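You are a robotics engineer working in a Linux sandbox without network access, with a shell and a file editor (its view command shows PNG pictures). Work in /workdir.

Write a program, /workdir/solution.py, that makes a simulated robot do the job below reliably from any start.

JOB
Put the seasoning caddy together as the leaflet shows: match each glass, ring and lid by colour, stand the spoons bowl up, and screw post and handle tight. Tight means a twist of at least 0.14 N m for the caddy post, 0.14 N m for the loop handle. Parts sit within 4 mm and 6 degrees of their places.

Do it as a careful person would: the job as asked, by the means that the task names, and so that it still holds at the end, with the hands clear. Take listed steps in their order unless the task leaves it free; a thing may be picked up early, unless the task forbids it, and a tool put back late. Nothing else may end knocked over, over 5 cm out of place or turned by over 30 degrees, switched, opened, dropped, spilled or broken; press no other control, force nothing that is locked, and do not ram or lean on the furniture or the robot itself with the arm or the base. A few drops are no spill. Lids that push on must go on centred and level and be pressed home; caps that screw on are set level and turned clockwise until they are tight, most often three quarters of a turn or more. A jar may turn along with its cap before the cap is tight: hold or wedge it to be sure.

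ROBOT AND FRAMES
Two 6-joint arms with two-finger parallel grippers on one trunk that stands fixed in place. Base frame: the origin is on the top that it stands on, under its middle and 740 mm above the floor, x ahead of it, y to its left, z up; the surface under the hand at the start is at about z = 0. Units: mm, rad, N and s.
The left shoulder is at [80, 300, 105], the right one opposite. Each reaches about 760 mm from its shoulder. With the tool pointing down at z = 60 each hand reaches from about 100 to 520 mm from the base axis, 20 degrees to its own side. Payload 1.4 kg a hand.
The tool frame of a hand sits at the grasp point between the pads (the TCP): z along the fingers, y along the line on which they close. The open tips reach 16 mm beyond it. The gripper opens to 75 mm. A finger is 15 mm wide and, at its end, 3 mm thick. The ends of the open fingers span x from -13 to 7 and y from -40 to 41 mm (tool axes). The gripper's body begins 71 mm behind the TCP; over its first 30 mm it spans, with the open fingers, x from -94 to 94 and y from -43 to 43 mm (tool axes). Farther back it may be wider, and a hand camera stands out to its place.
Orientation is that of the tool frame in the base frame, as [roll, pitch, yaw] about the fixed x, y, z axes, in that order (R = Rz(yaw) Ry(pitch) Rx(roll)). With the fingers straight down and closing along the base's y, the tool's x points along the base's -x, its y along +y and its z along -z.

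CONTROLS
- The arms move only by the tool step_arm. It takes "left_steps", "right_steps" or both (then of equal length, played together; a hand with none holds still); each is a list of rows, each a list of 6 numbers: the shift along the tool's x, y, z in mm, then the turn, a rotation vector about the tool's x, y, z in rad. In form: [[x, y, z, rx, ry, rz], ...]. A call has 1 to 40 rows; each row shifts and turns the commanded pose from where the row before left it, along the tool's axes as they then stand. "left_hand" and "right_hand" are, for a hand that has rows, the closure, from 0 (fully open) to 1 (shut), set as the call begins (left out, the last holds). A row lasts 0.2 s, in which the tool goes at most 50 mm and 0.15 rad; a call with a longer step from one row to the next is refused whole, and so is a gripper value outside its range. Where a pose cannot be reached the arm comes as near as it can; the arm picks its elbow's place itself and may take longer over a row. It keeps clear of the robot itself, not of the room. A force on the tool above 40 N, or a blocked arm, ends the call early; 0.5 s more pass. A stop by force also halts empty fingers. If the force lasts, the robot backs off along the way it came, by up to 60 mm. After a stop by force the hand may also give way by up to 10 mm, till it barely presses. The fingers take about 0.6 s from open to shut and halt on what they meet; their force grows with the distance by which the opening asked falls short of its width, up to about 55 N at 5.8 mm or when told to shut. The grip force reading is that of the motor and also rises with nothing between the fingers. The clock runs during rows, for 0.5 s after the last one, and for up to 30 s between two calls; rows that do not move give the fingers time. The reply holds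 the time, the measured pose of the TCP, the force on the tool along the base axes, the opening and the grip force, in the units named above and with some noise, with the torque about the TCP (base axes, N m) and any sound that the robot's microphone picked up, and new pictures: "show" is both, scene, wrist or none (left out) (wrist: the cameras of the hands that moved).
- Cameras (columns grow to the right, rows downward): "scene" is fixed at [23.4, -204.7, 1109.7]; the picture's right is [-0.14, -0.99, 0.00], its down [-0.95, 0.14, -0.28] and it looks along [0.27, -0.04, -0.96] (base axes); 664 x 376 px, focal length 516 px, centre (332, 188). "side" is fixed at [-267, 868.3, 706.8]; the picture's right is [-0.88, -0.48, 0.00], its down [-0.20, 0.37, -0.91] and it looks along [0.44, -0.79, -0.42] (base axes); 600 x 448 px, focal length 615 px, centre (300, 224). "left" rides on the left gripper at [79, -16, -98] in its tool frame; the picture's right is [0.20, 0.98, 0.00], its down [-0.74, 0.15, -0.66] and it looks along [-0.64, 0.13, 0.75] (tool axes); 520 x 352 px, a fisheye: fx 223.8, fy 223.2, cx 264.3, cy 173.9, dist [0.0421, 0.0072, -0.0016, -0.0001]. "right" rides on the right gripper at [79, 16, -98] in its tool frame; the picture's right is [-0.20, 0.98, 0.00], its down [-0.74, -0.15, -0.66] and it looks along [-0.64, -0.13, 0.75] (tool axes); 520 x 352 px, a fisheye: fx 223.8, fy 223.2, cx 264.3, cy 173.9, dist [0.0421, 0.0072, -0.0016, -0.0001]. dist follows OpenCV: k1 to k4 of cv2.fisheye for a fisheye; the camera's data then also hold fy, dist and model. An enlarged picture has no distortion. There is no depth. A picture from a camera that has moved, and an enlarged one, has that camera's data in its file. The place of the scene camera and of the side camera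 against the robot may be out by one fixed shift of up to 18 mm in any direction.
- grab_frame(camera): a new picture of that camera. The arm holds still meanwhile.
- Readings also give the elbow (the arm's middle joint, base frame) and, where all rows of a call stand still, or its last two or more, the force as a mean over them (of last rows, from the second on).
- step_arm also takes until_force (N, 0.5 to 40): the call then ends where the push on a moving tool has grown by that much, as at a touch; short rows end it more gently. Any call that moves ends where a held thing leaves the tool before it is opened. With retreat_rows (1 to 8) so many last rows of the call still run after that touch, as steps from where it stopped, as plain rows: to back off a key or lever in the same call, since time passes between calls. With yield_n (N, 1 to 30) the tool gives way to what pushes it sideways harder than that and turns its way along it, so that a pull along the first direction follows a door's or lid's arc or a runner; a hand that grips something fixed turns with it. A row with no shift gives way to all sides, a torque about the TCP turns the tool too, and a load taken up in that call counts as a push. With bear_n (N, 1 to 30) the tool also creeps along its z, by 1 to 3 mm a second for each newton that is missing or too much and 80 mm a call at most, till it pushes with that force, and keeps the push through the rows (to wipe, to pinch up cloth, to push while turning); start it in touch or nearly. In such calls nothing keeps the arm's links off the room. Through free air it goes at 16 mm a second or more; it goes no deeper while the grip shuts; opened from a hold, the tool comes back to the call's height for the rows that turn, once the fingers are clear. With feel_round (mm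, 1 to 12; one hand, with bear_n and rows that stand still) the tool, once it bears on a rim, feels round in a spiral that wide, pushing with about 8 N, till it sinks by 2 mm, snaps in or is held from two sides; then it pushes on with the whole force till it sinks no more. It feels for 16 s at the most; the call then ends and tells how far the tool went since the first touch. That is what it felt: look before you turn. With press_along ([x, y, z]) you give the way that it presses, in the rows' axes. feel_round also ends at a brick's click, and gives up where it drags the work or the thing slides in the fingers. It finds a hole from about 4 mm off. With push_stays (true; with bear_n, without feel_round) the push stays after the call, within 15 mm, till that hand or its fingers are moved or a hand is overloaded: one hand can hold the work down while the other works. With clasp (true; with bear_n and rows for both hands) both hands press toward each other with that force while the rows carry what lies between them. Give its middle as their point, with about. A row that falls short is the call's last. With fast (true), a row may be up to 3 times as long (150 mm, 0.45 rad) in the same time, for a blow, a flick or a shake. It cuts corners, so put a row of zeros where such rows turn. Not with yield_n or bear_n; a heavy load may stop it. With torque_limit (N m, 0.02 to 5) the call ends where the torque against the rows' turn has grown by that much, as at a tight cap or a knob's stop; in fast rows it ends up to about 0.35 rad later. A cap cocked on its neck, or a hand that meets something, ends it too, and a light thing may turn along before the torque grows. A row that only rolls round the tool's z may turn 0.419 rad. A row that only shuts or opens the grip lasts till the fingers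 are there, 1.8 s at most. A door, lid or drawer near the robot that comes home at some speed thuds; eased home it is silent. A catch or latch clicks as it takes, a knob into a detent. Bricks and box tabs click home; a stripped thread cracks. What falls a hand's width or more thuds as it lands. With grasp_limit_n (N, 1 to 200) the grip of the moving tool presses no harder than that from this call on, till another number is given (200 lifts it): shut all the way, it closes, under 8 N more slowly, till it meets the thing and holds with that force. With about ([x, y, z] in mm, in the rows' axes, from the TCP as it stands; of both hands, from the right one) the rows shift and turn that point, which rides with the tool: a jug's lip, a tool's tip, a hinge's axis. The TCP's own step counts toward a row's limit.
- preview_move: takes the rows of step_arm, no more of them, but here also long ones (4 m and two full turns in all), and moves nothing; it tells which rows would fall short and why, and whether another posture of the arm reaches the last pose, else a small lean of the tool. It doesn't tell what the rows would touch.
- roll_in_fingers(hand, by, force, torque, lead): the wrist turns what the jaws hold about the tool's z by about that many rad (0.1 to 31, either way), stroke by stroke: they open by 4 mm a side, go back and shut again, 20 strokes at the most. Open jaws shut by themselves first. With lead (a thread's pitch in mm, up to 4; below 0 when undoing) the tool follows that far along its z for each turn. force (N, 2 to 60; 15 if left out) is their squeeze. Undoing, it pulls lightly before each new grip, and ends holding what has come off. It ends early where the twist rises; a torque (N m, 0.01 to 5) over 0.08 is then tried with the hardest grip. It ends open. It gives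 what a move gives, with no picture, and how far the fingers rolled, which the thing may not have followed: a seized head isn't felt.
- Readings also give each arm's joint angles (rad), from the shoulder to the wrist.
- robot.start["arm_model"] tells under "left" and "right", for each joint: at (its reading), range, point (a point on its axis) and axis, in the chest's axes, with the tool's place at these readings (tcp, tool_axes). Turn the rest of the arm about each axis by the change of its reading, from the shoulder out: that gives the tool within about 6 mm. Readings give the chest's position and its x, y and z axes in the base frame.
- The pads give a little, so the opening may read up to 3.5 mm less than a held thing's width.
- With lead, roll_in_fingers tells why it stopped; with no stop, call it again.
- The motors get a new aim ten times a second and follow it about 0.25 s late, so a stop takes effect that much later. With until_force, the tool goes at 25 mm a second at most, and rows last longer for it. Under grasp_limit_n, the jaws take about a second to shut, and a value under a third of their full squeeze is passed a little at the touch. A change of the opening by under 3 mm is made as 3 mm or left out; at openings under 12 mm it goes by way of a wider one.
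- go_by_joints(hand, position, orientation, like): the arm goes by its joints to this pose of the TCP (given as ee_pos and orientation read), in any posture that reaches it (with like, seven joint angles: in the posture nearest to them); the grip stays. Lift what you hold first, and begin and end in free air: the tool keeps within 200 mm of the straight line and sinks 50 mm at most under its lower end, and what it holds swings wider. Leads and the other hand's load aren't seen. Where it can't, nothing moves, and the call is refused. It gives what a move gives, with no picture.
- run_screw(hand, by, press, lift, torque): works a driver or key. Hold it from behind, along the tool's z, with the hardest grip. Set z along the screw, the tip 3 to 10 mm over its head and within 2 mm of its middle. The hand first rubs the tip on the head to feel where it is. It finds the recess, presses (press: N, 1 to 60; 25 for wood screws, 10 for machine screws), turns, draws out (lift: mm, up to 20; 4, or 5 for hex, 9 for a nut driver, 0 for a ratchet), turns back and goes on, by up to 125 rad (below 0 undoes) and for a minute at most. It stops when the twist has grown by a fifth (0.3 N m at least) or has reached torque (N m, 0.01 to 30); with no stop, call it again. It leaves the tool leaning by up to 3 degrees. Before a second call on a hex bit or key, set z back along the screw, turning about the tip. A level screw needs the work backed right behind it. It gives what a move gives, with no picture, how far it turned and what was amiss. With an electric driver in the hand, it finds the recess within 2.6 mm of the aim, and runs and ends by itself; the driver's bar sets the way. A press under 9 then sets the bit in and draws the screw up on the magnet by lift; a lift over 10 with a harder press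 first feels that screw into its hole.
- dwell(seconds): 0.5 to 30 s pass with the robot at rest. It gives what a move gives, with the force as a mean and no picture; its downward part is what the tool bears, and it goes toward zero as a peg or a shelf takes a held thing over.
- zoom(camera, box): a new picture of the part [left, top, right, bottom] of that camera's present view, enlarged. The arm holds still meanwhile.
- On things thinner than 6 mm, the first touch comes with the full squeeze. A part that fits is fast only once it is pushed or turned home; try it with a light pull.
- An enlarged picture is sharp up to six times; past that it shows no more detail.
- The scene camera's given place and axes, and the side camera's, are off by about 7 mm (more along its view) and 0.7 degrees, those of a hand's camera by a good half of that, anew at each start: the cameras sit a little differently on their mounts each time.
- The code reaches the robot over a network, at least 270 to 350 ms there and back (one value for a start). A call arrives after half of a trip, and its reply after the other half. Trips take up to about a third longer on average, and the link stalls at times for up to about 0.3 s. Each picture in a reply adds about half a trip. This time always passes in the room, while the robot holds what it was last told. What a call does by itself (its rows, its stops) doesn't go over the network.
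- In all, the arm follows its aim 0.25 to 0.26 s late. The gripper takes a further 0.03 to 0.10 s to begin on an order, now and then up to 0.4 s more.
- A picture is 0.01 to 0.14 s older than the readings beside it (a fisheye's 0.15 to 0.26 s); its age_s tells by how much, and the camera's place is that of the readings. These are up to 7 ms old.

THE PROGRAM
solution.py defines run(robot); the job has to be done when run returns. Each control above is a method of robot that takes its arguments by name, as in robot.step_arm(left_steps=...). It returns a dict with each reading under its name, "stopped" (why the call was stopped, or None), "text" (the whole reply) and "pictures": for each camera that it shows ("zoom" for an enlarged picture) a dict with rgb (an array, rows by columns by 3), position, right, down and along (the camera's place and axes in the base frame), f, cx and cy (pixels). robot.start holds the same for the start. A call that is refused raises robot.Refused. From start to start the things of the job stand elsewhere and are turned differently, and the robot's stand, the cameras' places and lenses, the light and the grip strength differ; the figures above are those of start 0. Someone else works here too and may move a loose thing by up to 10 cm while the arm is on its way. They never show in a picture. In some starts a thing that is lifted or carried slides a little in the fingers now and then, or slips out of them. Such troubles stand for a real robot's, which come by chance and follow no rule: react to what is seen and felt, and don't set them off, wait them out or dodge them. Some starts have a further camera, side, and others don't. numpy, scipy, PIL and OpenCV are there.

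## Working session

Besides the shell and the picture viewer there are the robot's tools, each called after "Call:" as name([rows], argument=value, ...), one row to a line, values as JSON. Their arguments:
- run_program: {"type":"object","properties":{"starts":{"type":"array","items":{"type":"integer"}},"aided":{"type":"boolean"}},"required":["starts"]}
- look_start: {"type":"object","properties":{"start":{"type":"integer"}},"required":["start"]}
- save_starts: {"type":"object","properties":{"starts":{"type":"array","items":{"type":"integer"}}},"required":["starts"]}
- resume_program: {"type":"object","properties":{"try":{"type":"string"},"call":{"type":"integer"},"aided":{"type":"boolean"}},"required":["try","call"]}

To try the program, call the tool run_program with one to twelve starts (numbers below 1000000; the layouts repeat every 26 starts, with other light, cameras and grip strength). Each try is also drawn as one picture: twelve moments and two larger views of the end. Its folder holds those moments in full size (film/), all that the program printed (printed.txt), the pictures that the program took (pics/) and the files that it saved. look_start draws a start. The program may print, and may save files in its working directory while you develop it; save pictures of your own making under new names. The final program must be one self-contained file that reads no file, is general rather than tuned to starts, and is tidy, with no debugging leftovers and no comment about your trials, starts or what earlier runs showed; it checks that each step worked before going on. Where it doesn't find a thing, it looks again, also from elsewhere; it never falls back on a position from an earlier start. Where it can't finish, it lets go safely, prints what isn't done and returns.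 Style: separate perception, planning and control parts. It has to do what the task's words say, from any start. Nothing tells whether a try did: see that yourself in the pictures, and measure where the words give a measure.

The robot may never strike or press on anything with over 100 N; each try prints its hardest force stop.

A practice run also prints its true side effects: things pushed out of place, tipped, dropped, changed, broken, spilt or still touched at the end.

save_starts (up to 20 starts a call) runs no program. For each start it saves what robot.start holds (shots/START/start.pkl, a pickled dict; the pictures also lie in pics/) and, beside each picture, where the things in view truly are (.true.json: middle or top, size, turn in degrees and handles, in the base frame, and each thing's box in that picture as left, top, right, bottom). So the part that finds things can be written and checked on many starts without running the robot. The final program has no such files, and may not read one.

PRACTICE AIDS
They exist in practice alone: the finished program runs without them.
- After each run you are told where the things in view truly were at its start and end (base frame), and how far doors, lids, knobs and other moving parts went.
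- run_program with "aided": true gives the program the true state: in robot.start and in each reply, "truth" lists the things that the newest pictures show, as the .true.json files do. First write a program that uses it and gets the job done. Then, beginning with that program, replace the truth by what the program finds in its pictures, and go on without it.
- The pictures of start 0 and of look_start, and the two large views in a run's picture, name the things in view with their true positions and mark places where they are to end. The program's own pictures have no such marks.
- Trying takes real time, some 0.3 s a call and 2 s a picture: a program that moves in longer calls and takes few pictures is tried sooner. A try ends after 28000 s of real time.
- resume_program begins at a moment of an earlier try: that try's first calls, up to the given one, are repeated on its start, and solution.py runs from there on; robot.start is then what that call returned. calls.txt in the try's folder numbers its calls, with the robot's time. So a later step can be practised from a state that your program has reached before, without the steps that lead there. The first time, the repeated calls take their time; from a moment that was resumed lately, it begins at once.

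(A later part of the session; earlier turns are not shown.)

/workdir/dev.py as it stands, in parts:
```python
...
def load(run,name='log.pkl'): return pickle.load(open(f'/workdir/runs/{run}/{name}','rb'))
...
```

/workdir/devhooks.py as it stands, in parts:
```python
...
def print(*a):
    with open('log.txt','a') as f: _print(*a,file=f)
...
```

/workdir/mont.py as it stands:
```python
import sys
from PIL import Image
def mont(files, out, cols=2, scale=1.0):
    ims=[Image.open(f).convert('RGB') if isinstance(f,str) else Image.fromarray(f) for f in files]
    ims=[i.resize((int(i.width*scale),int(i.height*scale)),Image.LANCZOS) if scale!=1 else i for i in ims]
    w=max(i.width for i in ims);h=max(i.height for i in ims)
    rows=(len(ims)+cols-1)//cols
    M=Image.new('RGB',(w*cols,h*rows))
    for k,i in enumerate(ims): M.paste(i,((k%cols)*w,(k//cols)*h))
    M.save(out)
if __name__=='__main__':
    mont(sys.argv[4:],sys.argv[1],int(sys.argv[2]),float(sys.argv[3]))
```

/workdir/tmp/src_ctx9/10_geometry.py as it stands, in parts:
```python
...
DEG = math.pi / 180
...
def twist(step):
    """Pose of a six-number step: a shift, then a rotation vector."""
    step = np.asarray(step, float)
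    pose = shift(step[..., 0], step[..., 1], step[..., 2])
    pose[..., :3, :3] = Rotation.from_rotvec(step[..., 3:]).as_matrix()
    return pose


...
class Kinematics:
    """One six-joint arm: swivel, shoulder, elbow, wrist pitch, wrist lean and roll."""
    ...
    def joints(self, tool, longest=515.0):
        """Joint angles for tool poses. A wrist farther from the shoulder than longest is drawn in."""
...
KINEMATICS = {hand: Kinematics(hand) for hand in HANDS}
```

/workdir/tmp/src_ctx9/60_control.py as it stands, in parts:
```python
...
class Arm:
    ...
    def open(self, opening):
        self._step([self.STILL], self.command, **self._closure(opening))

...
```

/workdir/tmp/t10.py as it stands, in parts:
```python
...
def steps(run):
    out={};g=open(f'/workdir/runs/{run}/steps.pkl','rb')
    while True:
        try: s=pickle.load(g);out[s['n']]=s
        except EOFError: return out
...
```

View /workdir/runs/028_start38/film.png

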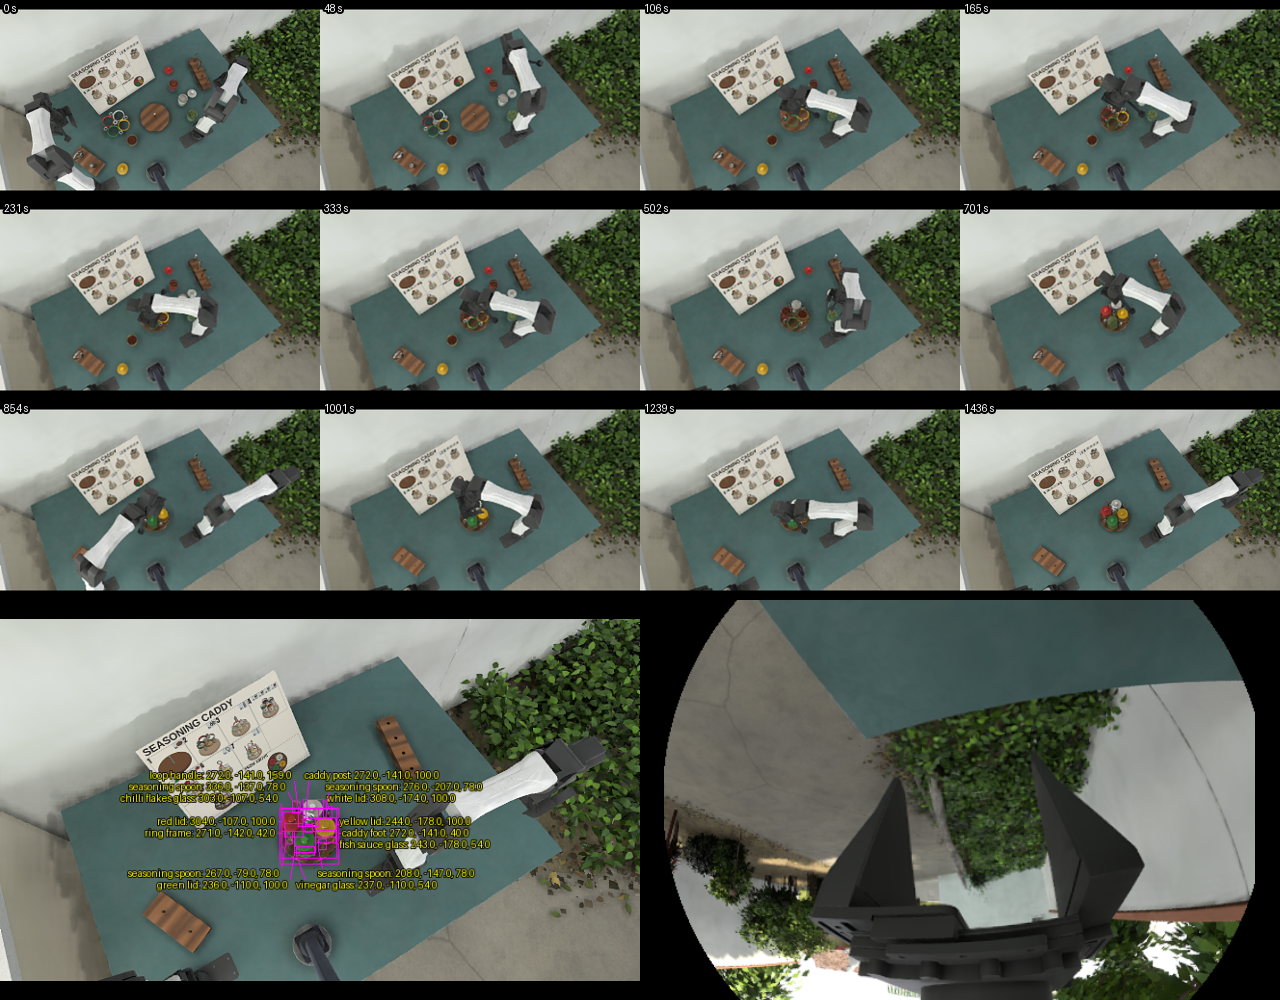

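```bash
cd /workdir; grep -B3 -A1 "stroke turned.*True" runs/028_start26/log.txt | grep -v measure | cut -c1-260 | head -20; echo; grep -n -B8 -A12 "Trouble: the left arm" runs/028_start29/log.txt | cut -c1-220
```

```text
width 20.4 54.9
bearing force [0.5, 2.1, 2.1] torque [-0.04, -0.09, -0.03]
stroke turned 9 True
--
width 21.0 55.3
bearing force [1.8, -0.1, 0.6] torque [0.04, 0.09, -0.01]
stroke turned 6 True
--
width 7.8 55.3
bearing force [-0.6, 0.1, 0.1] torque [-0.06, 0.02, -0.05]
stroke turned 42 True
--
width 7.6 54.7
bearing force [0.4, 0.1, 1.1] torque [-0.03, 0.0, -0.12]
stroke turned 1 True

57-   [55] measure left foot: ok q 0.92 d [-0.  -0.1  0. ] [-0.2 -0.  -0. ] m1 slant 0.2 T[384   2  40] y-104 t0 err[2.7 0.3 0. ]
58-   [55] measure left post: ok q 0.89 d [0.2 0.2 0.2] [-0.3  0.1 -0. ] m1 slant 0.3 T[384   2 105] y-122 t0 err[2.9 0.6 0.2]
59-offset [0.14 0.12 5.15] slant 0.3 force [-1.5, 1.8, -2.1]
60-== checkpoint screw at call 55, clock 125.4, real 212
61-swing left [  15.    27.7 -112.3  -42.3   25. ]
62-   [58] measure left foot: ok q 0.91 d [ 0.1 -0.2  0.9] [ 0.1 -0.  -0. ] m1 slant 0.2 T[384   2  40] y-104 t0 err[2.7 0.3 0. ]
63-   [58] measure left post: ok q 0.82 d [-0.1 -0.   0.7] [ 0.1 -0.2 -0. ] m1 slant 0.2 T[384   2 105] y-122 t0 err[2.8 0.5 0.3]
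64-   [59] TEXT left hand out of reach, approached as far as the arm can: row 1 (row 1: joint 4 at its end (1 is at the shoulder); short by 5.0 mm and 0.035 rad)
65:Trouble: the left arm was stopped: out of reach.
66-   [72] measure scene foot: ok q 0.92 d [0.5 1.8 0.6] [-0.2  0.7 -0. ] m2 slant 0.3 T[384   2  40] y-104 t0 err[2.2 0.8 0. ]
67-   [72] measure scene spoon rack: ok q 0.97 d [ 0.6 -1.1 -7.6] [ 0.7 -0.6  0.1] m2 slant 0.0 
68-   [72] measure scene stand: ok q 0.90 d [-0.5  2.8 -5. ] [0.8 1.7 2.6] m4 slant 0.1 
69-   [72] measure scene leaflet: ok q 0.92 d [-1.6 -0.9  6.9] [ 0.3 -0.3 -0. ] m2 slant 0.0 
70-   [72] measure scene red lid: ok q 1.00 d [-0.1  0.1  0.1] [ 0.1 -0.1  0. ] m0 slant 0.0 T[ 454 -249   15] y-111 t0 err[ 6.7  3.9 -0.5]
71-   [72] measure scene white lid: ok q 1.00 d [-0.   0.1  0.1] [0.1 0.1 0. ] m0 slant 0.0 T[ 353 -262   15] y-71 t0 err[ 6.7  2.1 -0.5]
72-   [72] measure scene green lid: ok q 1.00 d [-0.1  0.1  0.1] [-0.  -0.1  0. ] m0 slant 0.0 T[ 183 -258   15] y-92 t0 err[ 6.6 -0.6 -0.5]
73-   [72] measure scene yellow lid: ok q 1.00 d [-0.   0.1 -0.3] [-0.6 -0.1 -0. ] m0 slant 0.0 T[214 248  15] y-82 t0 err[-1.   0.7 -0.5]
74-   [72] measure scene red glass: ok q 0.74 d [1.  0.2 3.3] [ 1.  -2.   0.1] m4 slant 0.0 T[ 439 -155   38] y-110 t0 err[6.  3.3 0. ]
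75-   [72] measure scene white glass: ok q 0.69 d [-0.7  1.1  2.3] [0.5 0.7 0. ] m1 slant 0.0 T[ 345 -175   38] y-104 t0 err[4.8 1.7 0. ]
76-   [72] measure scene green glass: ok q 0.71 d [-0.   0.7 -1.4] [-0.1  1.  -0. ] m1 slant 0.0 T[ 247 -156   38] y-106 t0 err[ 4.6 -0.2 -0. ]
77-   [72] measure scene yellow glass: NO q 0.33 0.34 d [-0.6 -0.8  6.4] [ 1.3  1.4 -0. ] m3 slant 0.0 T[134 101  38] y-73 t0 err[-0.6  3.9  0. ]
```

```bash
cd /workdir; for s in 26 29 37 38; do echo "--- $s"; awk '/== checkpoint 11 /{p=1} p' runs/028_start$s/log.txt | grep -E "^(pick|offset|JOLTED)" | cut -c1-100 | sed 's/force.*//' | tr '\n' '|' | sed 's/pick/\npick/g; s/offset //g; s/  */ /g' | cut -c1-900; echo; done
```

```text
--- 26

pick spoon 4 right [ 0 0 65] 8.7 266 40 10.3|[19.93 -4.39 59.12] slant 1.0 |[-0.49 2.84 39.94] slant 0.8 |[-1.71 1.97 38.97] slant 0.4 |[-1.14 1.23 39.74] slant 0.1 |[-1.04 1.5 40.51] slant 0.1 |[ 0.73 1.82 23.4 ] slant 0.5 |[-0.45 -0.01 -0.12] slant 0.6 |
pick spoon 3 right [ 0 0 65] 8.7 249 35 8.2|[-0.97 18.48 59.44] slant 0.5 |[-0.98 2.01 40. ] slant 0.4 |[-0.63 1.35 40.4 ] slant 0.0 |[-0.21 0.82 40.59] slant 0.1 |[ 0.13 0.85 22.1 ] slant 0.2 |[-0.58 1.07 0.02] slant 2.1 |
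pick spoon 2 right [ 0 0 65] 8.7 249 25 7.7|[ 4.8 -19.61 56.07] slant 0.5 |[-1.17 1.12 37.22] slant 0.8 |[-0.24 -0.12 39.14] slant 0.2 |[ 2.12 0.5 21.41] slant 0.4 |[0.1 0.81 0.12] slant 1.5 |
pick spoon 1 right [ 0 0 65] 8.7 249 30 7.3|[-9.01 -2.52 95.29] slant 1.4 |[-1.21 0.72 40.12] slant 0.8 |[-0.91 0.37 39.6 ] slant 0.3 |[ 0.93 0.65 20.69] slant 0.4 |[-0.18 0.13 0.07] slant 1.7 |

--- 29

pick spoon 4 right [ 0 0 65] 8.7 285 35 8.1|[19.75 -5.86 61.75] slant 0.7 |[-2.72 1.97 42.98] slant 0.7 |[-4.37 -0.29 42.5 ] slant 0.1 |[-1.53 -0.34 38.41] slant 0.1 |[-0.62 -0.37 44.44] slant 0.5 |[ 0.25 0.53 17.32] slant 0.3 |[-0.08 0.76 -0.01] slant 1.2 |
pick spoon 3 right [ 0 0 65] 8.7 285 30 8.7|[-6.21 17.76 51.24] slant 0.7 |[-1.66 0.96 37.4 ] slant 0.2 |[-1.19 -0.86 39.58] slant 0.1 |[-0.83 2.59 39.81] slant 1.5 |[-0.85 -0.17 43.42] slant 0.6 |[-0.3 0.01 32.76] slant 0.9 |JOLTED spoon 3|[-2.79 16.65 53.73] slant 0.9 |[-1.73 2.7 41.62] slant 0.4 |[-0.83 0.61 41.69] slant 0.4 |[ 0.94 1.18 16.44] slant 0.2 |[-0.29 0.65 0.03] slant 0.7 |
pick spoon 2 right [ 0 0 65] 8.7 285 25 7.2|[ 4.18 -23.46 59.65] slant 0.5 |[-2.32 1.62 40.32] slant 0.7 |[-1.04 0.2 40.93] slant 0.1 |[-1.3 0.62 34.28] slant 0.4 |JOLTED spoon 2|[ 0.89 -17.48 58.9 ] slant 0.5 |[-2.25 1.06 39.39] slant 0.2 |[-3.56 0.27 40.48] slant 0.2 |[-0.77 1.39 39.92] slant 0.2 |[-2.1 -0.01 38.75] slant 0.1 |[ 0.43 1.75 19.09] slant 0.3 |[-0.1 0.25 0. ] slant 0.9 |
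pick spoon 1 right [ 0 0 65] 8.7 285 30 7.5|[-21.29 -3.5 56.36] slant 0.4 |[-0.51 1.21 38.59] slant 0.3 |[-0.24 -0.5 38.27] slant 0.1 |[ 0.19 0.18 22.79] slant 0.3 |[0.03 0.01 0.05] slant 1.0 |

--- 37

pick spoon 4 right [ 0 0 65] 8.7 38 30 10.3|[-1.16 17.1 51.21] slant 1.5 |[-0.15 0.56 40.03] slant 0.1 |[-0.79 -0.86 16.68] slant 0.8 |[ 0.25 -0.29 0.09] slant 0.9 |
pick spoon 3 right [ 0 0 65] 8.7 57 25 8.2|[17.95 -1.7 60.56] slant 0.6 |[-0.84 0.73 34.91] slant 0.4 |[-0.26 1.64 18.18] slant 0.3 |[-0.06 -0.09 -0.04] slant 1.0 |
pick spoon 2 right [ 0 0 65] 8.7 56 20 8.1|[-18.73 1. 56.01] slant 1.4 |[ 1.71 1.19 39.54] slant 0.6 |[ 1.4 1.21 39.68] slant 0.2 |[ 0.28 1.8 36.58] slant 0.3 |[ 2.01 0.13 39.73] slant 0.2 |[ 1.23 -0.42 33.18] slant 0.1 |JOLTED spoon 2|[-16.6 2.41 58.72] slant 0.4 |[ 1.55 2.13 39.17] slant 0.3 |[ 1.46 1.61 37.76] slant 0.1 |[ 1.81 3.1 39.16] slant 0.1 |[ 0.79 1.21 38.36] slant 0.1 |[ 0.75 3.72 33.87] slant 0.0 |JOLTED spoon 2|[-16.99 -0.25 58.41] slant 0.2 |[ 2. 2.54 39.89] slant 0.3 |[-0.14 0.33 38.82] slant 0.3 |[ 0.36 -0.7 19.16] slant 0.2 |[-0.09 0.13 0. ] slant 1.2 |
pick spoon 1 right [ 0 0 65] 8.7 38 30 8.9|[ 0.97 -20.23 56.64] slant 0.4 |[-0.3 0.92 40.11] slant 0.1 |[ 0.77 1.93 33.58] slant 0.2 |JOLTED spoon 1|[ -0.34 -18.07 57.09] slant 0.3 |[ 0.56 1.31 38.97] slant 0.2 |[ 2.81 2.14 37.74] slant 0.1 |[ 0.85 0.98 40.91] slant 0.2 |[ 1.19 1.66 38.53] slant 0.3 |[ 2.09 5.01 33.9 ] slant 0.2 |JOLTED spoon 1|[ -0.89 -16.98 56.87] slant 0.2 |[ 1.52 1.71 37.34] slant 0.1 |[ 2.07 1.98 39.08] slant 0.2 |[ 2.05 2.95 39.94] slant 0.1 |[ 1.41 1.04 39.64] slant 0.1 |[ 0.59 -0.38 20.29] slant 0.3 |[ 1.83 -0.78 0.13] slant 1.1 |

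--- 38

pick spoon 4 right [ 0 0 65] 8.7 279 35 10.9|[19.25 -3.63 56.47] slant 0.7 |[ 0.45 0.13 36.6 ] slant 0.3 |[-0.25 -0.63 17.43] slant 0.3 |[-0.08 0.01 -0.04] slant 0.7 |
pick spoon 3 right [ 0 0 65] 8.7 261 35 7.9|[ 1.41 17.91 55.08] slant 1.0 |[ 1.5 -3.26 36.04] slant 1.0 |[ 1.42 0.89 38.69] slant 0.3 |[ 1.66 -0.61 39.4 ] slant 0.3 |[-0.35 0.41 37.76] slant 0.3 |[ 0.44 1.82 33.15] slant 0.1 |JOLTED spoon 3|[-1.62 18.22 59.64] slant 0.2 |[ 0.7 0.69 37.67] slant 0.1 |[ 2.05 0.44 32.51] slant 0.3 |JOLTED spoon 3|[-2.24 17.55 59.79] slant 0.1 |[ 1.29 -0.62 38.65] slant 0.1 |[-0.99 -0.08 35.88] slant 0.6 |[ 0.65 -1.14 19.49] slant 0.5 |[-0.36 0.79 0.02] slant 1.8 |
pick spoon 2 right [ 0 0 65] 8.7 279 15 9.6|[ 2.99 -18.63 58.85] slant 0.1 |[ 0.16 -0.23 37.18] slant 0.2 |[ 1.71 0.08 13.83] slant 1.2 |[-0.15 0.64 -0.13] slant 1.1 |
pick spoon 1 right [ 0 0 65] 8.7 261 30 6.4|[-6.98 -2.63 94.22] slant 0.8 |[ 1.36 -0.7 38.03] slant 0.1 |[ 0.88 -0.99 39.32] slant 0.1 |[ 0.47 0.04 36.82] slant 0.0 |[ 0.84 0.68 19.5 ] slant 0.1 |[-0.51 0.05 -0.05] slant 1.5 |
```

```bash
cd /workdir; sed -n '77,84p' runs/028_start29/log.txt | cut -c1-200; grep -B3 "Trouble: the white lid" runs/028_start29/log.txt | cut -c1-200;  grep -B2 -A22 "Trouble: the" runs/028_start38/log.txt | grep -v "measure scene.*ok" | cut -c1-200; grep -B4 -A42 "Trouble: the" runs/028_start37/log.txt | grep -v "measure scene.*ok" | cut -c1-200; sed -n '48,61p' runs/028_start29/trace.txt | cut -c1-230
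```

```text
   [72] measure scene yellow glass: NO q 0.33 0.34 d [-0.6 -0.8  6.4] [ 1.3  1.4 -0. ] m3 slant 0.0 T[134 101  38] y-73 t0 err[-0.6  3.9  0. ]
   [72] search scene yellow glass: NO q 0.35 0.34 0.35 0.34 0.12 0.15 0.20 c [0.22 0.22 0.22 0.22 0.15 0.12 0.06] a [0.71 0.71 0.71 0.71 0.   0.   0.1 ] d [ 2.1 -7.5 21.5] [0.4 0.2 0. ] m5 slant 0.0 T
== checkpoint screw at call 72, clock 144.5, real 254
swing left [  15.     27.79 -112.21  -42.21   25.  ]
   [75] measure left foot: ok q 0.95 d [-0.2  0.2  0.5] [ 0.  -0.1 -0. ] m0 slant 0.3 T[384   2  40] y-104 t0 err[2.6 1.2 0. ]
   [75] measure left post: ok q 0.87 d [-0.2  0.   0.5] [ 0.  -0.2 -0. ] m1 slant 0.2 T[384   2 105] y-122 t0 err[2.7 1.4 0.4]
   [78] measure left foot: ok q 0.97 d [0.9 0.4 0.6] [ 0.1 -0.1 -0.1] m1 slant 0.2 T[384   2  40] y-104 t0 err[1.7 0.7 0.1]
   [78] measure left post: ok q 0.86 d [-0.2  0.3  0.7] [-0.2  0.1  0. ] m1 slant 0.2 T[384   2 105] y-122 t0 err[1.9 1.1 0.6]
pick white lid right [ 0  0 22] 19 8 25 5.7
   [322] measure right white lid: ok q 1.00 d [ 0.6  0.3 -0.2] [-0.1  0.2  0. ] m1 slant 0.0 T[ 353 -262   15] y-71 t0 err[ 3.8  1.9 -0.5]
   [325] measure right white lid: NO q 0.00 0.00 d [0.1 0.1 0.1] [ 0. -0.  0.] m0 slant 0.0 T[ 293 -208   15] y-72 t0 err[ 63.8 -52.1  -0.5]
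Trouble: the white lid is not seen where it should be.
   [153] measure right yellow glass: ok q 0.71 d [ 2.5 -2.3  3.7] [ 0.6  0.3 -0.2] m19 slant 0.1 T[202  34  38] y-61 t0 err[10.2 -4.2  0.1]
   [156] measure right yellow glass: NO q 0.00 0.04 d [20.7  7.9  4.7] [ 0.9 -0.4 -0.4] m17 slant 0.1 T[284  51  38] y-56 t0 err[-71.8 -21.2   0.1]
Trouble: the yellow glass is not seen where it should be.
   [168] measure scene green lid: hid q 0.00 d [-0.  0.  0.] [-0. -0.  0.] m0 slant 0.0 T[ 162 -455   15] y-65 t0 err[ 20.7 109.1  -0.5]
   [168] search scene yellow glass: ok q 0.69 0.69 0.68 0.68 c [0.46 0.46 0.46 0.46] a [0.61 0.61 0.61 0.61] d [-4.2  2.2  8.6] [ 0.1 -0.4  0. ] m2 slant 0.0 T[284  51  38] y-56 t0 err[ 9.9 -2.8  0. ]
pick yellow glass right [ 0  0 58] 54 16 20 4.0
   [170] measure right yellow glass: ok q 0.69 d [-4.2  0.7  0.7] [0.  0.6 0.1] m8 slant 0.0 T[284  51  38] y-56 t0 err[ 8.5 -2.6  0. ]
   [172] measure right yellow glass: ok q 0.71 d [-1.   0.5 -0.3] [ 0.   0.4 -0. ] m4 slant 0.1 T[284  51  38] y-56 t0 err[ 8.5 -2.2  0. ]
grip error [-0.79  0.57  1.2  -0.   -0.01  0.01]
width 55.0 31.6
   [177] measure right yellow glass: ok q 0.83 d [ 0.8  0.8 -1. ] [0.2 0.  0.1] m2 slant 1.2 T[282  49  74] y-56 t1 err[ 9.8 -2.8 -1.7]
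   [179] measure right ring frame: ok q 0.85 d [-1.5 -0.8 -0.8] [-0.1 -0.2  0. ] m2 slant 0.2 T[ 271 -142   42] y-86 t0 err[12.2 -2.3 -0.1]
   [179] measure right foot: ok q 0.95 d [-0.3 -0.2  0.5] [-0.1  0.1 -0. ] m1 slant 0.2 T[ 271 -141   40] y-70 t0 err[12.2 -2.5 -0.1]
   [179] measure right yellow glass: ok q 0.76 d [-0.4  0.   0.1] [-0.   0.2  0. ] m1 slant 0.8 T[ 231 -191  114] y-46 t1 err[10.6 -3.6 -0.2]
offset [-11.46 -15.33  59.98] slant 0.8 force [0.7, 1.3, 0.0]
--
pick green lid right [ 0  0 22] 19 39 5 7.7
   [320] measure right green lid: NO q 0.00 0.00 d [ 0. -0.  0.] [-0. -0. -0.] m0 slant 0.0 T[ 162 -455   15] y-65 t0 err[ 19.9 109.   -0.5]
Trouble: the green lid is not seen where it should be.
   [334] search scene green lid: NO q 0.11 0.11 0.48 0.52 0.11 0.04 0.11 0.39 c [0.1  0.1  0.19 0.2  0.1  0.11 0.1  0.45] a [0.74 0.76 0.73 0.73 0.75 0.61 0.76 0.39] d [ -8.4 -10.9   1.2] [-0. -0.  0.
   [337] search left green lid: ok q 0.70 c [0.9] a [0.94] d [-0.2 -2.   0.4] [-0.1 -0.1  0. ] m0 slant 0.0 T[ 162 -455   15] y-65 t0 err[-12.9 -32.5  -0.5]
   [343] measure right green lid: ok q 0.91 d [25.2 28.3  1.2] [-0.6  0.3  0.2] m14 slant 0.1 T[ 162 -455   15] y-65 t0 err[12.1 -3.6 -0.5]
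pick green lid right [ 0  0 22] 19 -94 15 5.8
   [346] measure right green lid: ok q 0.87 d [-2.1  0.7  0.8] [-0.3  0.4  0.3] m6 slant 0.1 T[ 162 -455   15] y-65 t0 err[ 9.6 -3.9 -0.4]
   [348] measure right green lid: ok q 0.91 d [-0.3 -0.   0.8] [-0.7  0.3  0.2] m11 slant 0.2 T[ 162 -455   15] y-65 t0 err[ 8.8 -3.  -0.4]
grip error [-1.64  0.94 -0.92 -0.   -0.01  0.  ]
width 17.6 25.9
   [352] measure right green lid: ok q 0.87 d [-0.4 -1.3  0.4] [-0.6  0.4 -0.1] m2 slant 0.7 T[ 161 -455   56] y-65 t1 err[ 9.1 -1.4  0.6]
   [355] measure right ring frame: ok q 0.68 0.69 d [-1.8  0.4 -2.5] [ 0.2  0.4 -0.2] m2 slant 0.5 T[ 271 -142   42] y-86 t0 err[13.7 -4.6 -0.4]
   [355] measure right foot: ok q 0.88 d [-0.1  0.2 -0.1] [ 0.3  0.2 -0. ] m2 slant 0.5 T[ 271 -141   40] y-70 t0 err[13.6 -4.7 -0.4]
   [355] measure right green glass: ok q 0.51 0.56 d [-1.3 -0.9  1.1] [-0.1  0.1  0. ] m3 slant 0.5 T[ 237 -109   54] y85 t0 err[13.3 -4.8 -0. ]
   [355] measure right green lid: ok q 1.00 d [-0.2 -0.1 -0. ] [ 0.7 -0.3  0.1] m1 slant 0.6 T[ 224 -100  132] y74 t1 err[16.  -4.6 -0.6]
offset [-10.44   9.19  31.9 ] slant 0.6 force [1.0, 1.0, 0.9]
   [357] measure right ring frame: ok q 0.71 d [ 0.8 -0.2 -1.2] [ 0.2  0.2 -0.2] m3 slant 0.5 T[ 271 -142   42] y-86 t0 err[13.6 -4.5 -0.5]
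   [357] measure right foot: ok q 0.75 d [ 0.2  0.  -0.1] [ 0.3  0.2 -0. ] m2 slant 0.5 T[ 271 -141   40] y-70 t0 err[13.6 -4.6 -0.5]
   [357] measure right green glass: ok q 0.52 0.55 d [-0.9 -1.   0.8] [0.  0.1 0. ] m2 slant 0.5 T[ 237 -109   54] y85 t0 err[13.1 -4.9 -0. ]
   [357] measure right green lid: ok q 0.92 d [-0.1 -0.   0.1] [-0.1 -0.   0. ] m0 slant 0.1 T[ 236 -109  113] y75 t1 err[15.  -5.  -0.7]
   [165] measure left green glass: ok q 0.90 d [ 0.7  0.1 -1.5] [-0.   0.3  0.1] m4 slant 0.1 T[ 209 -170   38] y-113 t0 err[-5.4 -2.8  0. ]
grip error [-1.62 -1.63 -1.65  0.   -0.01  0.  ]
width 55.0 35.4
   [168] TEXT stopped in row 6 (left hand): the held thing left the tool; the commanded pose is now the measured one
Trouble: the green glass has slipped out of the fingers.
   [182] search scene green glass: ok q 0.55 0.55 0.55 0.59 0.18 0.19 0.24 0.29 0.28 0.33 0.33 0.37 0.39 0.26 0.27 0.28 0.24 c [0.37 0.37 0.37 0.37 0.28 0.25 0.22 0.27 0.28 0.3  0.29 0.24] a [0.69 0.6
   [185] search left green glass: ok q 0.91 0.14 0.90 0.91 0.23 0.21 0.35 0.34 0.18 0.35 0.37 0.17 0.15 0.21 c [0.71 0.34 0.71 0.71 0.61 0.43 0.5  0.46 0.53 0.31 0.3  0.18] a [0.64 0.62 0.64 0.64 0.34
   [187] measure left green glass: ok q 0.82 d [-1.9  0.2 -0.7] [-0.3  0.3 -0. ] m3 slant 0.1 T[ 207 -164   38] y-116 t0 err[-7.3 -2.   0. ]
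pick green glass left [ 0  0 58] 54 -33 25 4.6
   [189] measure left green glass: ok q 0.84 d [ 3.9 -0.   0.7] [ 0.1 -0.   0.1] m5 slant 0.1 T[ 207 -164   38] y-116 t0 err[-6.  -2.8  0. ]
   [192] measure left green glass: ok q 0.88 d [-0.8 -0.4 -1.9] [ 0.3  0.3 -0.1] m6 slant 0.1 T[ 207 -164   38] y-116 t0 err[-6.  -3.7  0. ]
grip error [-1.39 -1.09 -1.35  0.01 -0.   -0.  ]
width 55.0 36.2
   [197] measure left green glass: ok q 0.86 d [-0.5 -0.2 -1.1] [-0.   0.2 -0. ] m2 slant 0.6 T[ 206 -162   83] y-116 t0 err[-6.6 -4.1 -1.8]
   [199] measure left ring frame: ok q 0.87 d [-2.2 -2.9  0.7] [-0.3 -0.  -1.7] m5 slant 0.2 T[302  25  42] y-87 t0 err[ 8.6 -7.7  0.1]
   [199] measure left foot: ok q 0.96 d [-0.2 -0.2  0.3] [-0.1  0.3  0. ] m2 slant 0.2 T[302  25  40] y-68 t0 err[ 8.6 -8.4  0.1]
   [199] measure left green glass: ok q 0.84 d [ 0.  -0.1 -0. ] [-0.  -0.1 -0. ] m0 slant 1.3 T[253  70 111] y-102 t2 err[10.4 -5.6 -0. ]
offset [-14.36  15.14  56.87] slant 1.3 force [0.0, -1.5, -1.2]
   [202] measure left ring frame: ok q 0.85 d [-0.8 -0.8 -0.5] [-0.1 -0.  -0.2] m2 slant 0.2 T[302  25  42] y-87 t0 err[ 8.8 -8.   0.1]
   [202] measure left foot: ok q 0.97 d [-0.5 -0.3  0.2] [-0.   0.2 -0. ] m4 slant 0.3 T[302  25  40] y-68 t0 err[ 8.8 -8.6  0.1]
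   [202] measure left green glass: ok q 0.80 d [-0.7  0.3  0.1] [0.3 0.3 0. ] m0 slant 0.3 T[268  57  96] y-102 t1 err[ 9.4 -6.6 -0.7]
offset [-0.44  0.61 41.17] slant 0.3 force [-0.6, 0.2, -2.4]
   [203] TEXT stopped in row 14 (left hand): the force on the tool changed by as much as was asked; the commanded pose now lies on the row's line, as far along as the tool got
   [204] measure left ring frame: ok q 0.89 d [ 0.1 -0.3 -0.4] [ 0.1 -0.1 -0.1] m1 slant 0.3 T[302  25  42] y-87 t0 err[ 8.8 -8.1  0.1]
   [204] measure left foot: ok q 0.97 d [-0.1 -0.1  0. ] [ 0.2  0.3 -0. ] m2 slant 0.3 T[302  25  40] y-68 t0 err[ 8.7 -8.7  0.1]
   [204] measure left green glass: ok q 0.77 d [-0.5  0.2  0.1] [0.2 0.2 0. ] m0 slant 0.2 T[268  57  54] y-102 t1 err[ 9.3 -6.9 -0.3]
offset [-0.41  0.24 -0.37] slant 0.2 force [-0.4, 0.5, -0.4]
   [207] measure left ring frame: ok q 0.87 d [0.8 0.2 0.8] [-0.1 -0.2  0.1] m2 slant 0.3 T[302  25  42] y-87 t0 err[ 8.7 -8.2  0.1]
   [207] measure left foot: ok q 0.99 d [0.1 0.2 0.3] [-0.   0.2  0.1] m2 slant 0.3 T[302  25  40] y-68 t0 err[ 8.7 -8.8  0.1]
   [207] measure left green glass: ok q 0.85 d [-1.1  0.6  0.3] [-0.2 -0.1  0. ] m3 slant 0.3 T[267  57  54] y-102 t0 err[10.  -6.7  0.1]
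offset [-0.79  0.53  0.  ] slant 0.3 force [-1.9, 1.2, -1.4]
== checkpoint 4 yellow glass at call 207, clock 480.9, real 744
pick yellow glass right [ 0  0 58] 54 80 20 3.4
   [212] measure right yellow glass: ok q 0.68 d [-1.7  5.6  5.5] [ 0.6 -0.   0.4] m26 slant 0.0 T[121 126  38] y-86 t0 err[13.7  1.   0.1]
   [214] measure right yellow glass: ok q 0.76 d [-0.1 -0.6  0.9] [-0.   0.1 -0. ] m2 slant 0.0 T[121 126  38] y-86 t0 err[13.8  0.8  0.1]
grip error [ 0.26  0.4   1.09  0.   -0.01  0.  ]
width 55.4 35.3
48 step_arm clock 114.6 dt 4.6 real 6.3 cpu 1.0 left rows 12 {} pos [386.7  -2.3 132.5] lag [ -0.64  -2.13 -20.79] F [0.3, -0.2, -0.2] M [0.01, -0.01, 0.0] open 20.6
49 step_arm clock 117.2 dt 2.6 real 4.0 cpu 0.0 left rows 9 {} pos [385.5  -1.9 132.2] lag [-1.45  1.14 -2.67] F [1.6, -1.7, 0.1] M [-0.01, 0.02, 0.0] open 20.6
50 zoom clock 117.2 dt 0.0 real 3.5 cpu 0.0 left
51 step_arm clock 120.9 dt 3.7 real 5.9 cpu 0.9 left rows 11 {'until_force': 5.0} pos [386.   -2.4 119.4] lag [ -0.24   0.41 -15.29] F [-0.5, 2.5, -2.0] M [-0.26, -0.07, -0.01] open 20.6
52 zoom clock 120.9 dt 0.0 real 2.6 cpu 0.0 left
53 step_arm clock 123.4 dt 2.5 real 3.7 cpu 0.8 left rows 1 {'left_hand': 0.5866666666666667} pos [386.5  -2.3 121.3] lag [ 0.1  -0.55  4.15] F [-0.4, 1.3, -0.9] M [-0.02, -0.01, 0.0] open 30.7
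54 step_arm clock 125.4 dt 2.0 real 3.9 cpu 0.0 left rows 6 {} pos [387.6  -3.  182.2] lag [ 1.2  -1.25 65.05] F [-1.5, 1.8, -2.1] M [-0.03, -0.01, -0.02] open 30.7
55 zoom clock 125.4 dt 0.0 real 2.1 cpu 0.0 left
56 step_arm clock 128.6 dt 3.2 real 2.5 cpu 1.3 left rows 3 {} pos [369.6  14.1 239.3] lag [-16.72  16.23  60.69] F [-0.9, 0.6, -1.8] M [-0.01, 0.0, -0.02] open 30.7
57 step_arm clock 130.0 dt 1.4 real 1.1 cpu 0.0 left rows 1 {'left_hand': 0.41333333333333333} pos [369.1  14.5 239.4] lag [ 3.5  -3.24 -2.92] F [1.1, -0.3, -0.5] M [0.02, 0.0, -0.02] open 43.7
58 zoom clock 130.0 dt 0.0 real 3.2 cpu 0.0 left
59 step_arm clock 131.8 dt 1.8 real 1.3 cpu 0.4 left rows 15 {} pos [368.8  14.7 239.5] lag [ 3.2  -3.04 -2.82] F [0.7, -0.8, -0.2] M [-0.03, -0.01, 0.01] open 43.7
60 step_arm clock 133.0 dt 1.2 real 1.0 cpu 0.0 left rows 1 {'left_hand': 0.20399999999999996} pos [368.7  14.6 239.6] lag [-0.1 -0.1  0.1] F [0.2, -0.6, 0.4] M [0.01, 0.03, 0.01] open 59.5
61 step_arm clock 134.6 dt 1.6 real 1.4 cpu 0.0 left rows 4 {} pos [370.5  13.7 258.5] lag [ 1.7 -1.  19. ] F [1.4, -1.7, 1.4] M [0.02, -0.01, -0.01] open 59.5
```

```bash
cd /workdir; cat > tmp/t14.py <<'EOF'
exec(open('dev.py').read())
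f=open('runs/028_start29/steps.pkl','rb');S=[]
try:
    while 1:S.append(pickle.load(f))
except EOFError:pass
for s in S:
    if 48<=s['n']<=61:
        h=s['hand'];K=KINEMATICS[h];c=s['before'];q=[]
        for r in s['kw'][h+'_steps']: c=c@twist(r);q.append(K.joints(c))
        print(s['n'],'before',(K.joints(s['before'])/DEG).round(1),'row1',(q[0]/DEG).round(1)[1:4],'last',(q[-1]/DEG).round(1),'read',(np.array(s['reply'][h+'_joint angles'])/DEG).round(1))
print(Kinematics.LOW/DEG,Kinematics.HIGH/DEG)
EOF
python3 tmp/t14.py; grep -c "out of reach" runs/02[1-8]_*/log.txt | grep -v ":0"; sed -n 1,32p runs/028_start38/log.txt | cut -c1-210
```

```text
48 before [42.8 29.3 61.3 67.4 90.3 -2. ] row1 [29. 63. 66.] last [43.2 28.4 67.1 62.3 90.3 -1.9] read [43.1 29.   0.  66.6 62.9 90.3 -2. ]
49 before [43.1 28.6 66.7 62.5 90.3 -2. ] row1 [29.7 68.3 63.1] last [43.2 28.4 67.1 62.3 90.3 -1.9] read [43.1 28.4  0.  67.6 62.2 90.3 -1.9]
51 before [43.2 28.2 67.3 62.2 90.3 -1.9] row1 [28.2 67.9 61.6] last [43.  31.2 72.8 61.  90.2 -1.6] read [43.1 29.   0.  69.5 60.5 90.3 -1.6]
53 before [43.  28.4 70.9 59.2 90.3 -1.7] row1 [28.4 70.9 59.2] last [43.  28.4 70.9 59.2 90.3 -1.7] read [43.  29.9  0.  67.6 62.  90.2 -1.7]
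54 before [43.  28.4 70.9 59.2 90.3 -1.7] row1 [29.4 67.9 61.8] last [43.  34.1 47.5 77.9 90.2 -1.7] read [43.  36.6  0.  42.3 81.3 90.2 -1.8]
56 before [43.  34.1 47.5 77.9 90.2 -1.7] row1 [33.9 43.6 81.3] last [43.2 26.8 44.1 83.3 91.2  0.3] read [43.2 31.8  0.  36.2 88.1 91.2  0.2]
57 before [43.2 26.8 44.1 83.3 91.2  0.3] row1 [26.8 44.1 83.3] last [43.2 26.8 44.1 83.3 91.2  0.3] read [43.2 31.8  0.  36.2 88.2 91.2  0.2]
59 before [43.2 26.8 44.1 83.3 91.2  0.3] row1 [30.9 37.7 87.3] last [43.2 24.1 67.4 62.6 91.2  0.3] read [43.2 31.8  0.  36.2 88.2 91.2  0.2]
60 before [43.2 31.7 36.4 88.1 91.1  0.1] row1 [31.7 36.4 88.1] last [43.2 31.7 36.4 88.1 91.1  0.1] read [43.2 31.8  0.  36.2 88.2 91.3  0.2]
61 before [43.2 31.7 36.4 88.1 91.1  0.1] row1 [31.6 36.5 87. ] last [43.2 29.3 36.8 85.7 91.3  0.2] read [43.2 29.   0.  37.  85.8 91.5  0.5]
[-147.99  -88.01   33.8   -88.01    2.01 -117.97] [172.98 117.97 174.98  88.01 178.02 117.97]
runs/022_start12/log.txt:2
runs/028_start29/log.txt:2
   [13] search scene foot: ok q 0.83 c [0.97] a [0.94] d [-0.7  0.6  3.2] [ 0.2 -0.1  0. ] m0 slant 0.0 T[ 270 -142   40] y-73 t0 err[-16.2  -5.2   0. ]
   [13] search scene ring frame: ok q 0.87 c [0.8] a [0.75] d [-3.1 -1.2  5.8] [-0.  -0.   1.8] m1 slant 0.0 T[342  72  26] y-88 t0 err[-16.6  -7.6   0. ]
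   [13] search scene spoon rack: ok q 0.83 c [0.93] a [0.89] d [-0.4  0.3 -2.5] [-0.1  0.2 -0. ] m0 slant 0.0 
   [13] search scene stand: ok q 0.82 c [0.66] a [0.94] d [-1.3  1.8 -2. ] [-0.   0.  -3.2] m0 slant 0.0 
   [13] search scene leaflet: ok q 0.63 0.29 0.19 0.06 c [0.88 0.64 0.74 0.84] a [0.56 0.33 0.33 0.07] d [-13.3   3.9  12.5] [-0.1  0.7 -2.1] m4 slant 0.0 
   [13] search scene red lid: ok q 1.00 c [0.92] a [0.95] d [ 0.3 -1.6 -0.9] [ 0.1  0.4 -0. ] m1 slant 0.0 T[ 510 -379   15] y-126 t0 err[-18.4  -7.7  -0.5]
   [13] search scene white lid: ok q 1.00 c [0.93] a [0.89] d [-0.2  0.2  0.5] [ 0.3 -0.1 -0. ] m0 slant 0.0 T[ 291 -420   15] y-101 t0 err[-18.1  -8.4  -0.5]
   [13] search scene green lid: ok q 0.43 0.43 0.43 0.43 c [0.29 0.29 0.29 0.29] a [0.82 0.82 0.82 0.82] d [-5.  -0.8  1.3] [ 0. -0.  0.] m1 slant 0.0 T[ 162 -455   15] y-65 t0 err[ -9.8 104.1  -0.5]
   [13] search scene yellow lid: ok q 1.00 c [0.91] a [0.95] d [-3.1 -0.2  0.7] [-0.   0.1 -0. ] m0 slant 0.0 T[103 148  15] y-52 t0 err[-16.7  -6.4  -0.5]
   [13] search scene red glass: ok q 0.81 c [0.5] a [0.63] d [-5.  -1.1 11.2] [-0.3 -0.  -0. ] m3 slant 0.0 T[ 382 -335   38] y-70 t0 err[-20.   -3.7   0. ]
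   [13] search scene white glass: ok q 0.76 0.15 0.79 c [0.82 0.63 0.82] a [0.63 0.24 0.63] d [-13.1  18.6  17.3] [-0.2 -0.4  0. ] m15 slant 0.0 T[ 270 -332   38] y-69 t0 err[-16.9  -0.6   0. ]
   [13] search scene green glass: NO q 0.16 0.13 0.18 0.22 c [0.56 0.57 0.46 0.25] a [0.08 0.07 0.07 0.26] d [-2.1  5.2 -0.1] [ 0.  0. -0.] m1 slant 0.0 T[ 161 -328   38] y-119 t0 err[-161.  328.    0.]
   [13] search scene yellow glass: ok q 0.65 0.61 0.60 0.61 c [0.36 0.36 0.36 0.36] a [0.61 0.61 0.61 0.61] d [-9.8 -1.1 10.2] [ 0.1 -0.   0. ] m4 slant 0.0 T[202  34  38] y-61 t0 err[-14.3  -4.5   0. ]
   [23] measure scene foot: ok q 0.72 d [ 1.  -0.8 -4.6] [ 0.4 -0.1 -0. ] m2 slant 0.0 T[ 270 -142   40] y-73 t0 err[-16.1  -3.3  -0. ]
   [23] measure scene ring frame: ok q 0.88 d [ 1.2  0.2 -3.3] [ 0.1 -0.  -0. ] m1 slant 0.0 T[342  72  26] y-88 t0 err[-14.9  -4.3  -0. ]
   [23] measure scene spoon rack: hid q 0.00 d [ 0. -0. -0.] [-0. -0. -0.] m0 slant 0.0 
   [23] measure scene stand: ok q 0.78 d [ 0.2  0.6 -1.8] [0.3 0.4 0. ] m0 slant 0.0 
   [23] measure scene leaflet: ok q 0.62 d [-0.9  1.   1. ] [ 0.5 -1.5  0.1] m2 slant 0.0 
   [23] measure scene red lid: ok q 1.00 d [ 0.3 -0.1 -0.6] [ 1.1  1.4 -0. ] m2 slant 0.0 T[ 510 -379   15] y-126 t0 err[-20.9  -4.6  -0.5]
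   [23] measure scene white lid: ok q 1.00 d [ 0.4 -0.6 -0.2] [0.3 0.2 0. ] m0 slant 0.0 T[ 291 -420   15] y-101 t0 err[-19.4  -4.3  -0.5]
   [23] measure scene green lid: hid q 0.00 d [0. 0. 0.] [-0.  0.  0.] m0 slant 0.0 T[ 162 -455   15] y-65 t0 err[ -9.8 106.9  -0.5]
   [23] measure scene yellow lid: ok q 1.00 d [ 0.   0.  -0.1] [-0.4  0.3  0. ] m0 slant 0.0 T[103 148  15] y-52 t0 err[-16.1  -5.6  -0.5]
   [23] measure scene red glass: ok q 0.81 d [-1.2  0.8  3.5] [-0.2 -0.4  0. ] m1 slant 0.0 T[ 382 -335   38] y-70 t0 err[-21.3  -4.1   0. ]
   [23] measure scene white glass: ok q 0.80 d [-1.7  1.7  5.7] [-0.2 -0.5  0. ] m3 slant 0.0 T[ 270 -332   38] y-69 t0 err[-19.4  -2.6   0. ]
   [23] measure scene yellow glass: ok q 0.56 0.59 d [0.1 0.3 2.1] [ 0.6 -1.1 -0. ] m2 slant 0.0 T[202  34  38] y-61 t0 err[-17.3  -5.5   0. ]
   [23] search scene green glass: NO q 0.18 0.15 0.21 0.12 c [0.64 0.64 0.6  0.29] a [0.1  0.1  0.07 0.07] d [-3.5 -7.6  5.4] [ 0.3 -0.1  0. ] m6 slant 0.0 T[ 161 -328   38] y-119 t0 err[-161.  328.    0.]
   [24] measure right foot: ok q 0.89 d [11.5  6.8  7.4] [ 0.9  2.9 -1.8] m8 slant 0.0 T[ 270 -142   40] y-73 t0 err[-2.4 -1.8 -0. ]
   [24] measure right ring frame: ok q 0.65 0.69 d [-6.3  3.6 -2.6] [-0.8  0.4  1.4] m2 slant 0.0 T[342  72  26] y-88 t0 err[ 0.9 -0.7 -0. ]
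   [24] measure right spoon rack: ok q 0.99 d [ 1.5 -1.2 -3.5] [0.3 0.7 0.4] m3 slant 0.0 
   [24] measure right stand: ok q 0.68 0.68 d [-0.8 -0.1 -1.5] [0.  0.7 0.2] m2 slant 0.0 
   [24] measure right leaflet: hid q 0.00 d [-0. -0.  0.] [-0. -0.  0.] m0 slant 0.0 
   [24] measure right red lid: ok q 0.97 d [ 0.5 -0.1  0.2] [-0.2  0.3  0. ] m1 slant 0.0 T[ 510 -379   15] y-126 t0 err[ 4.9  1.5 -0.5]
```

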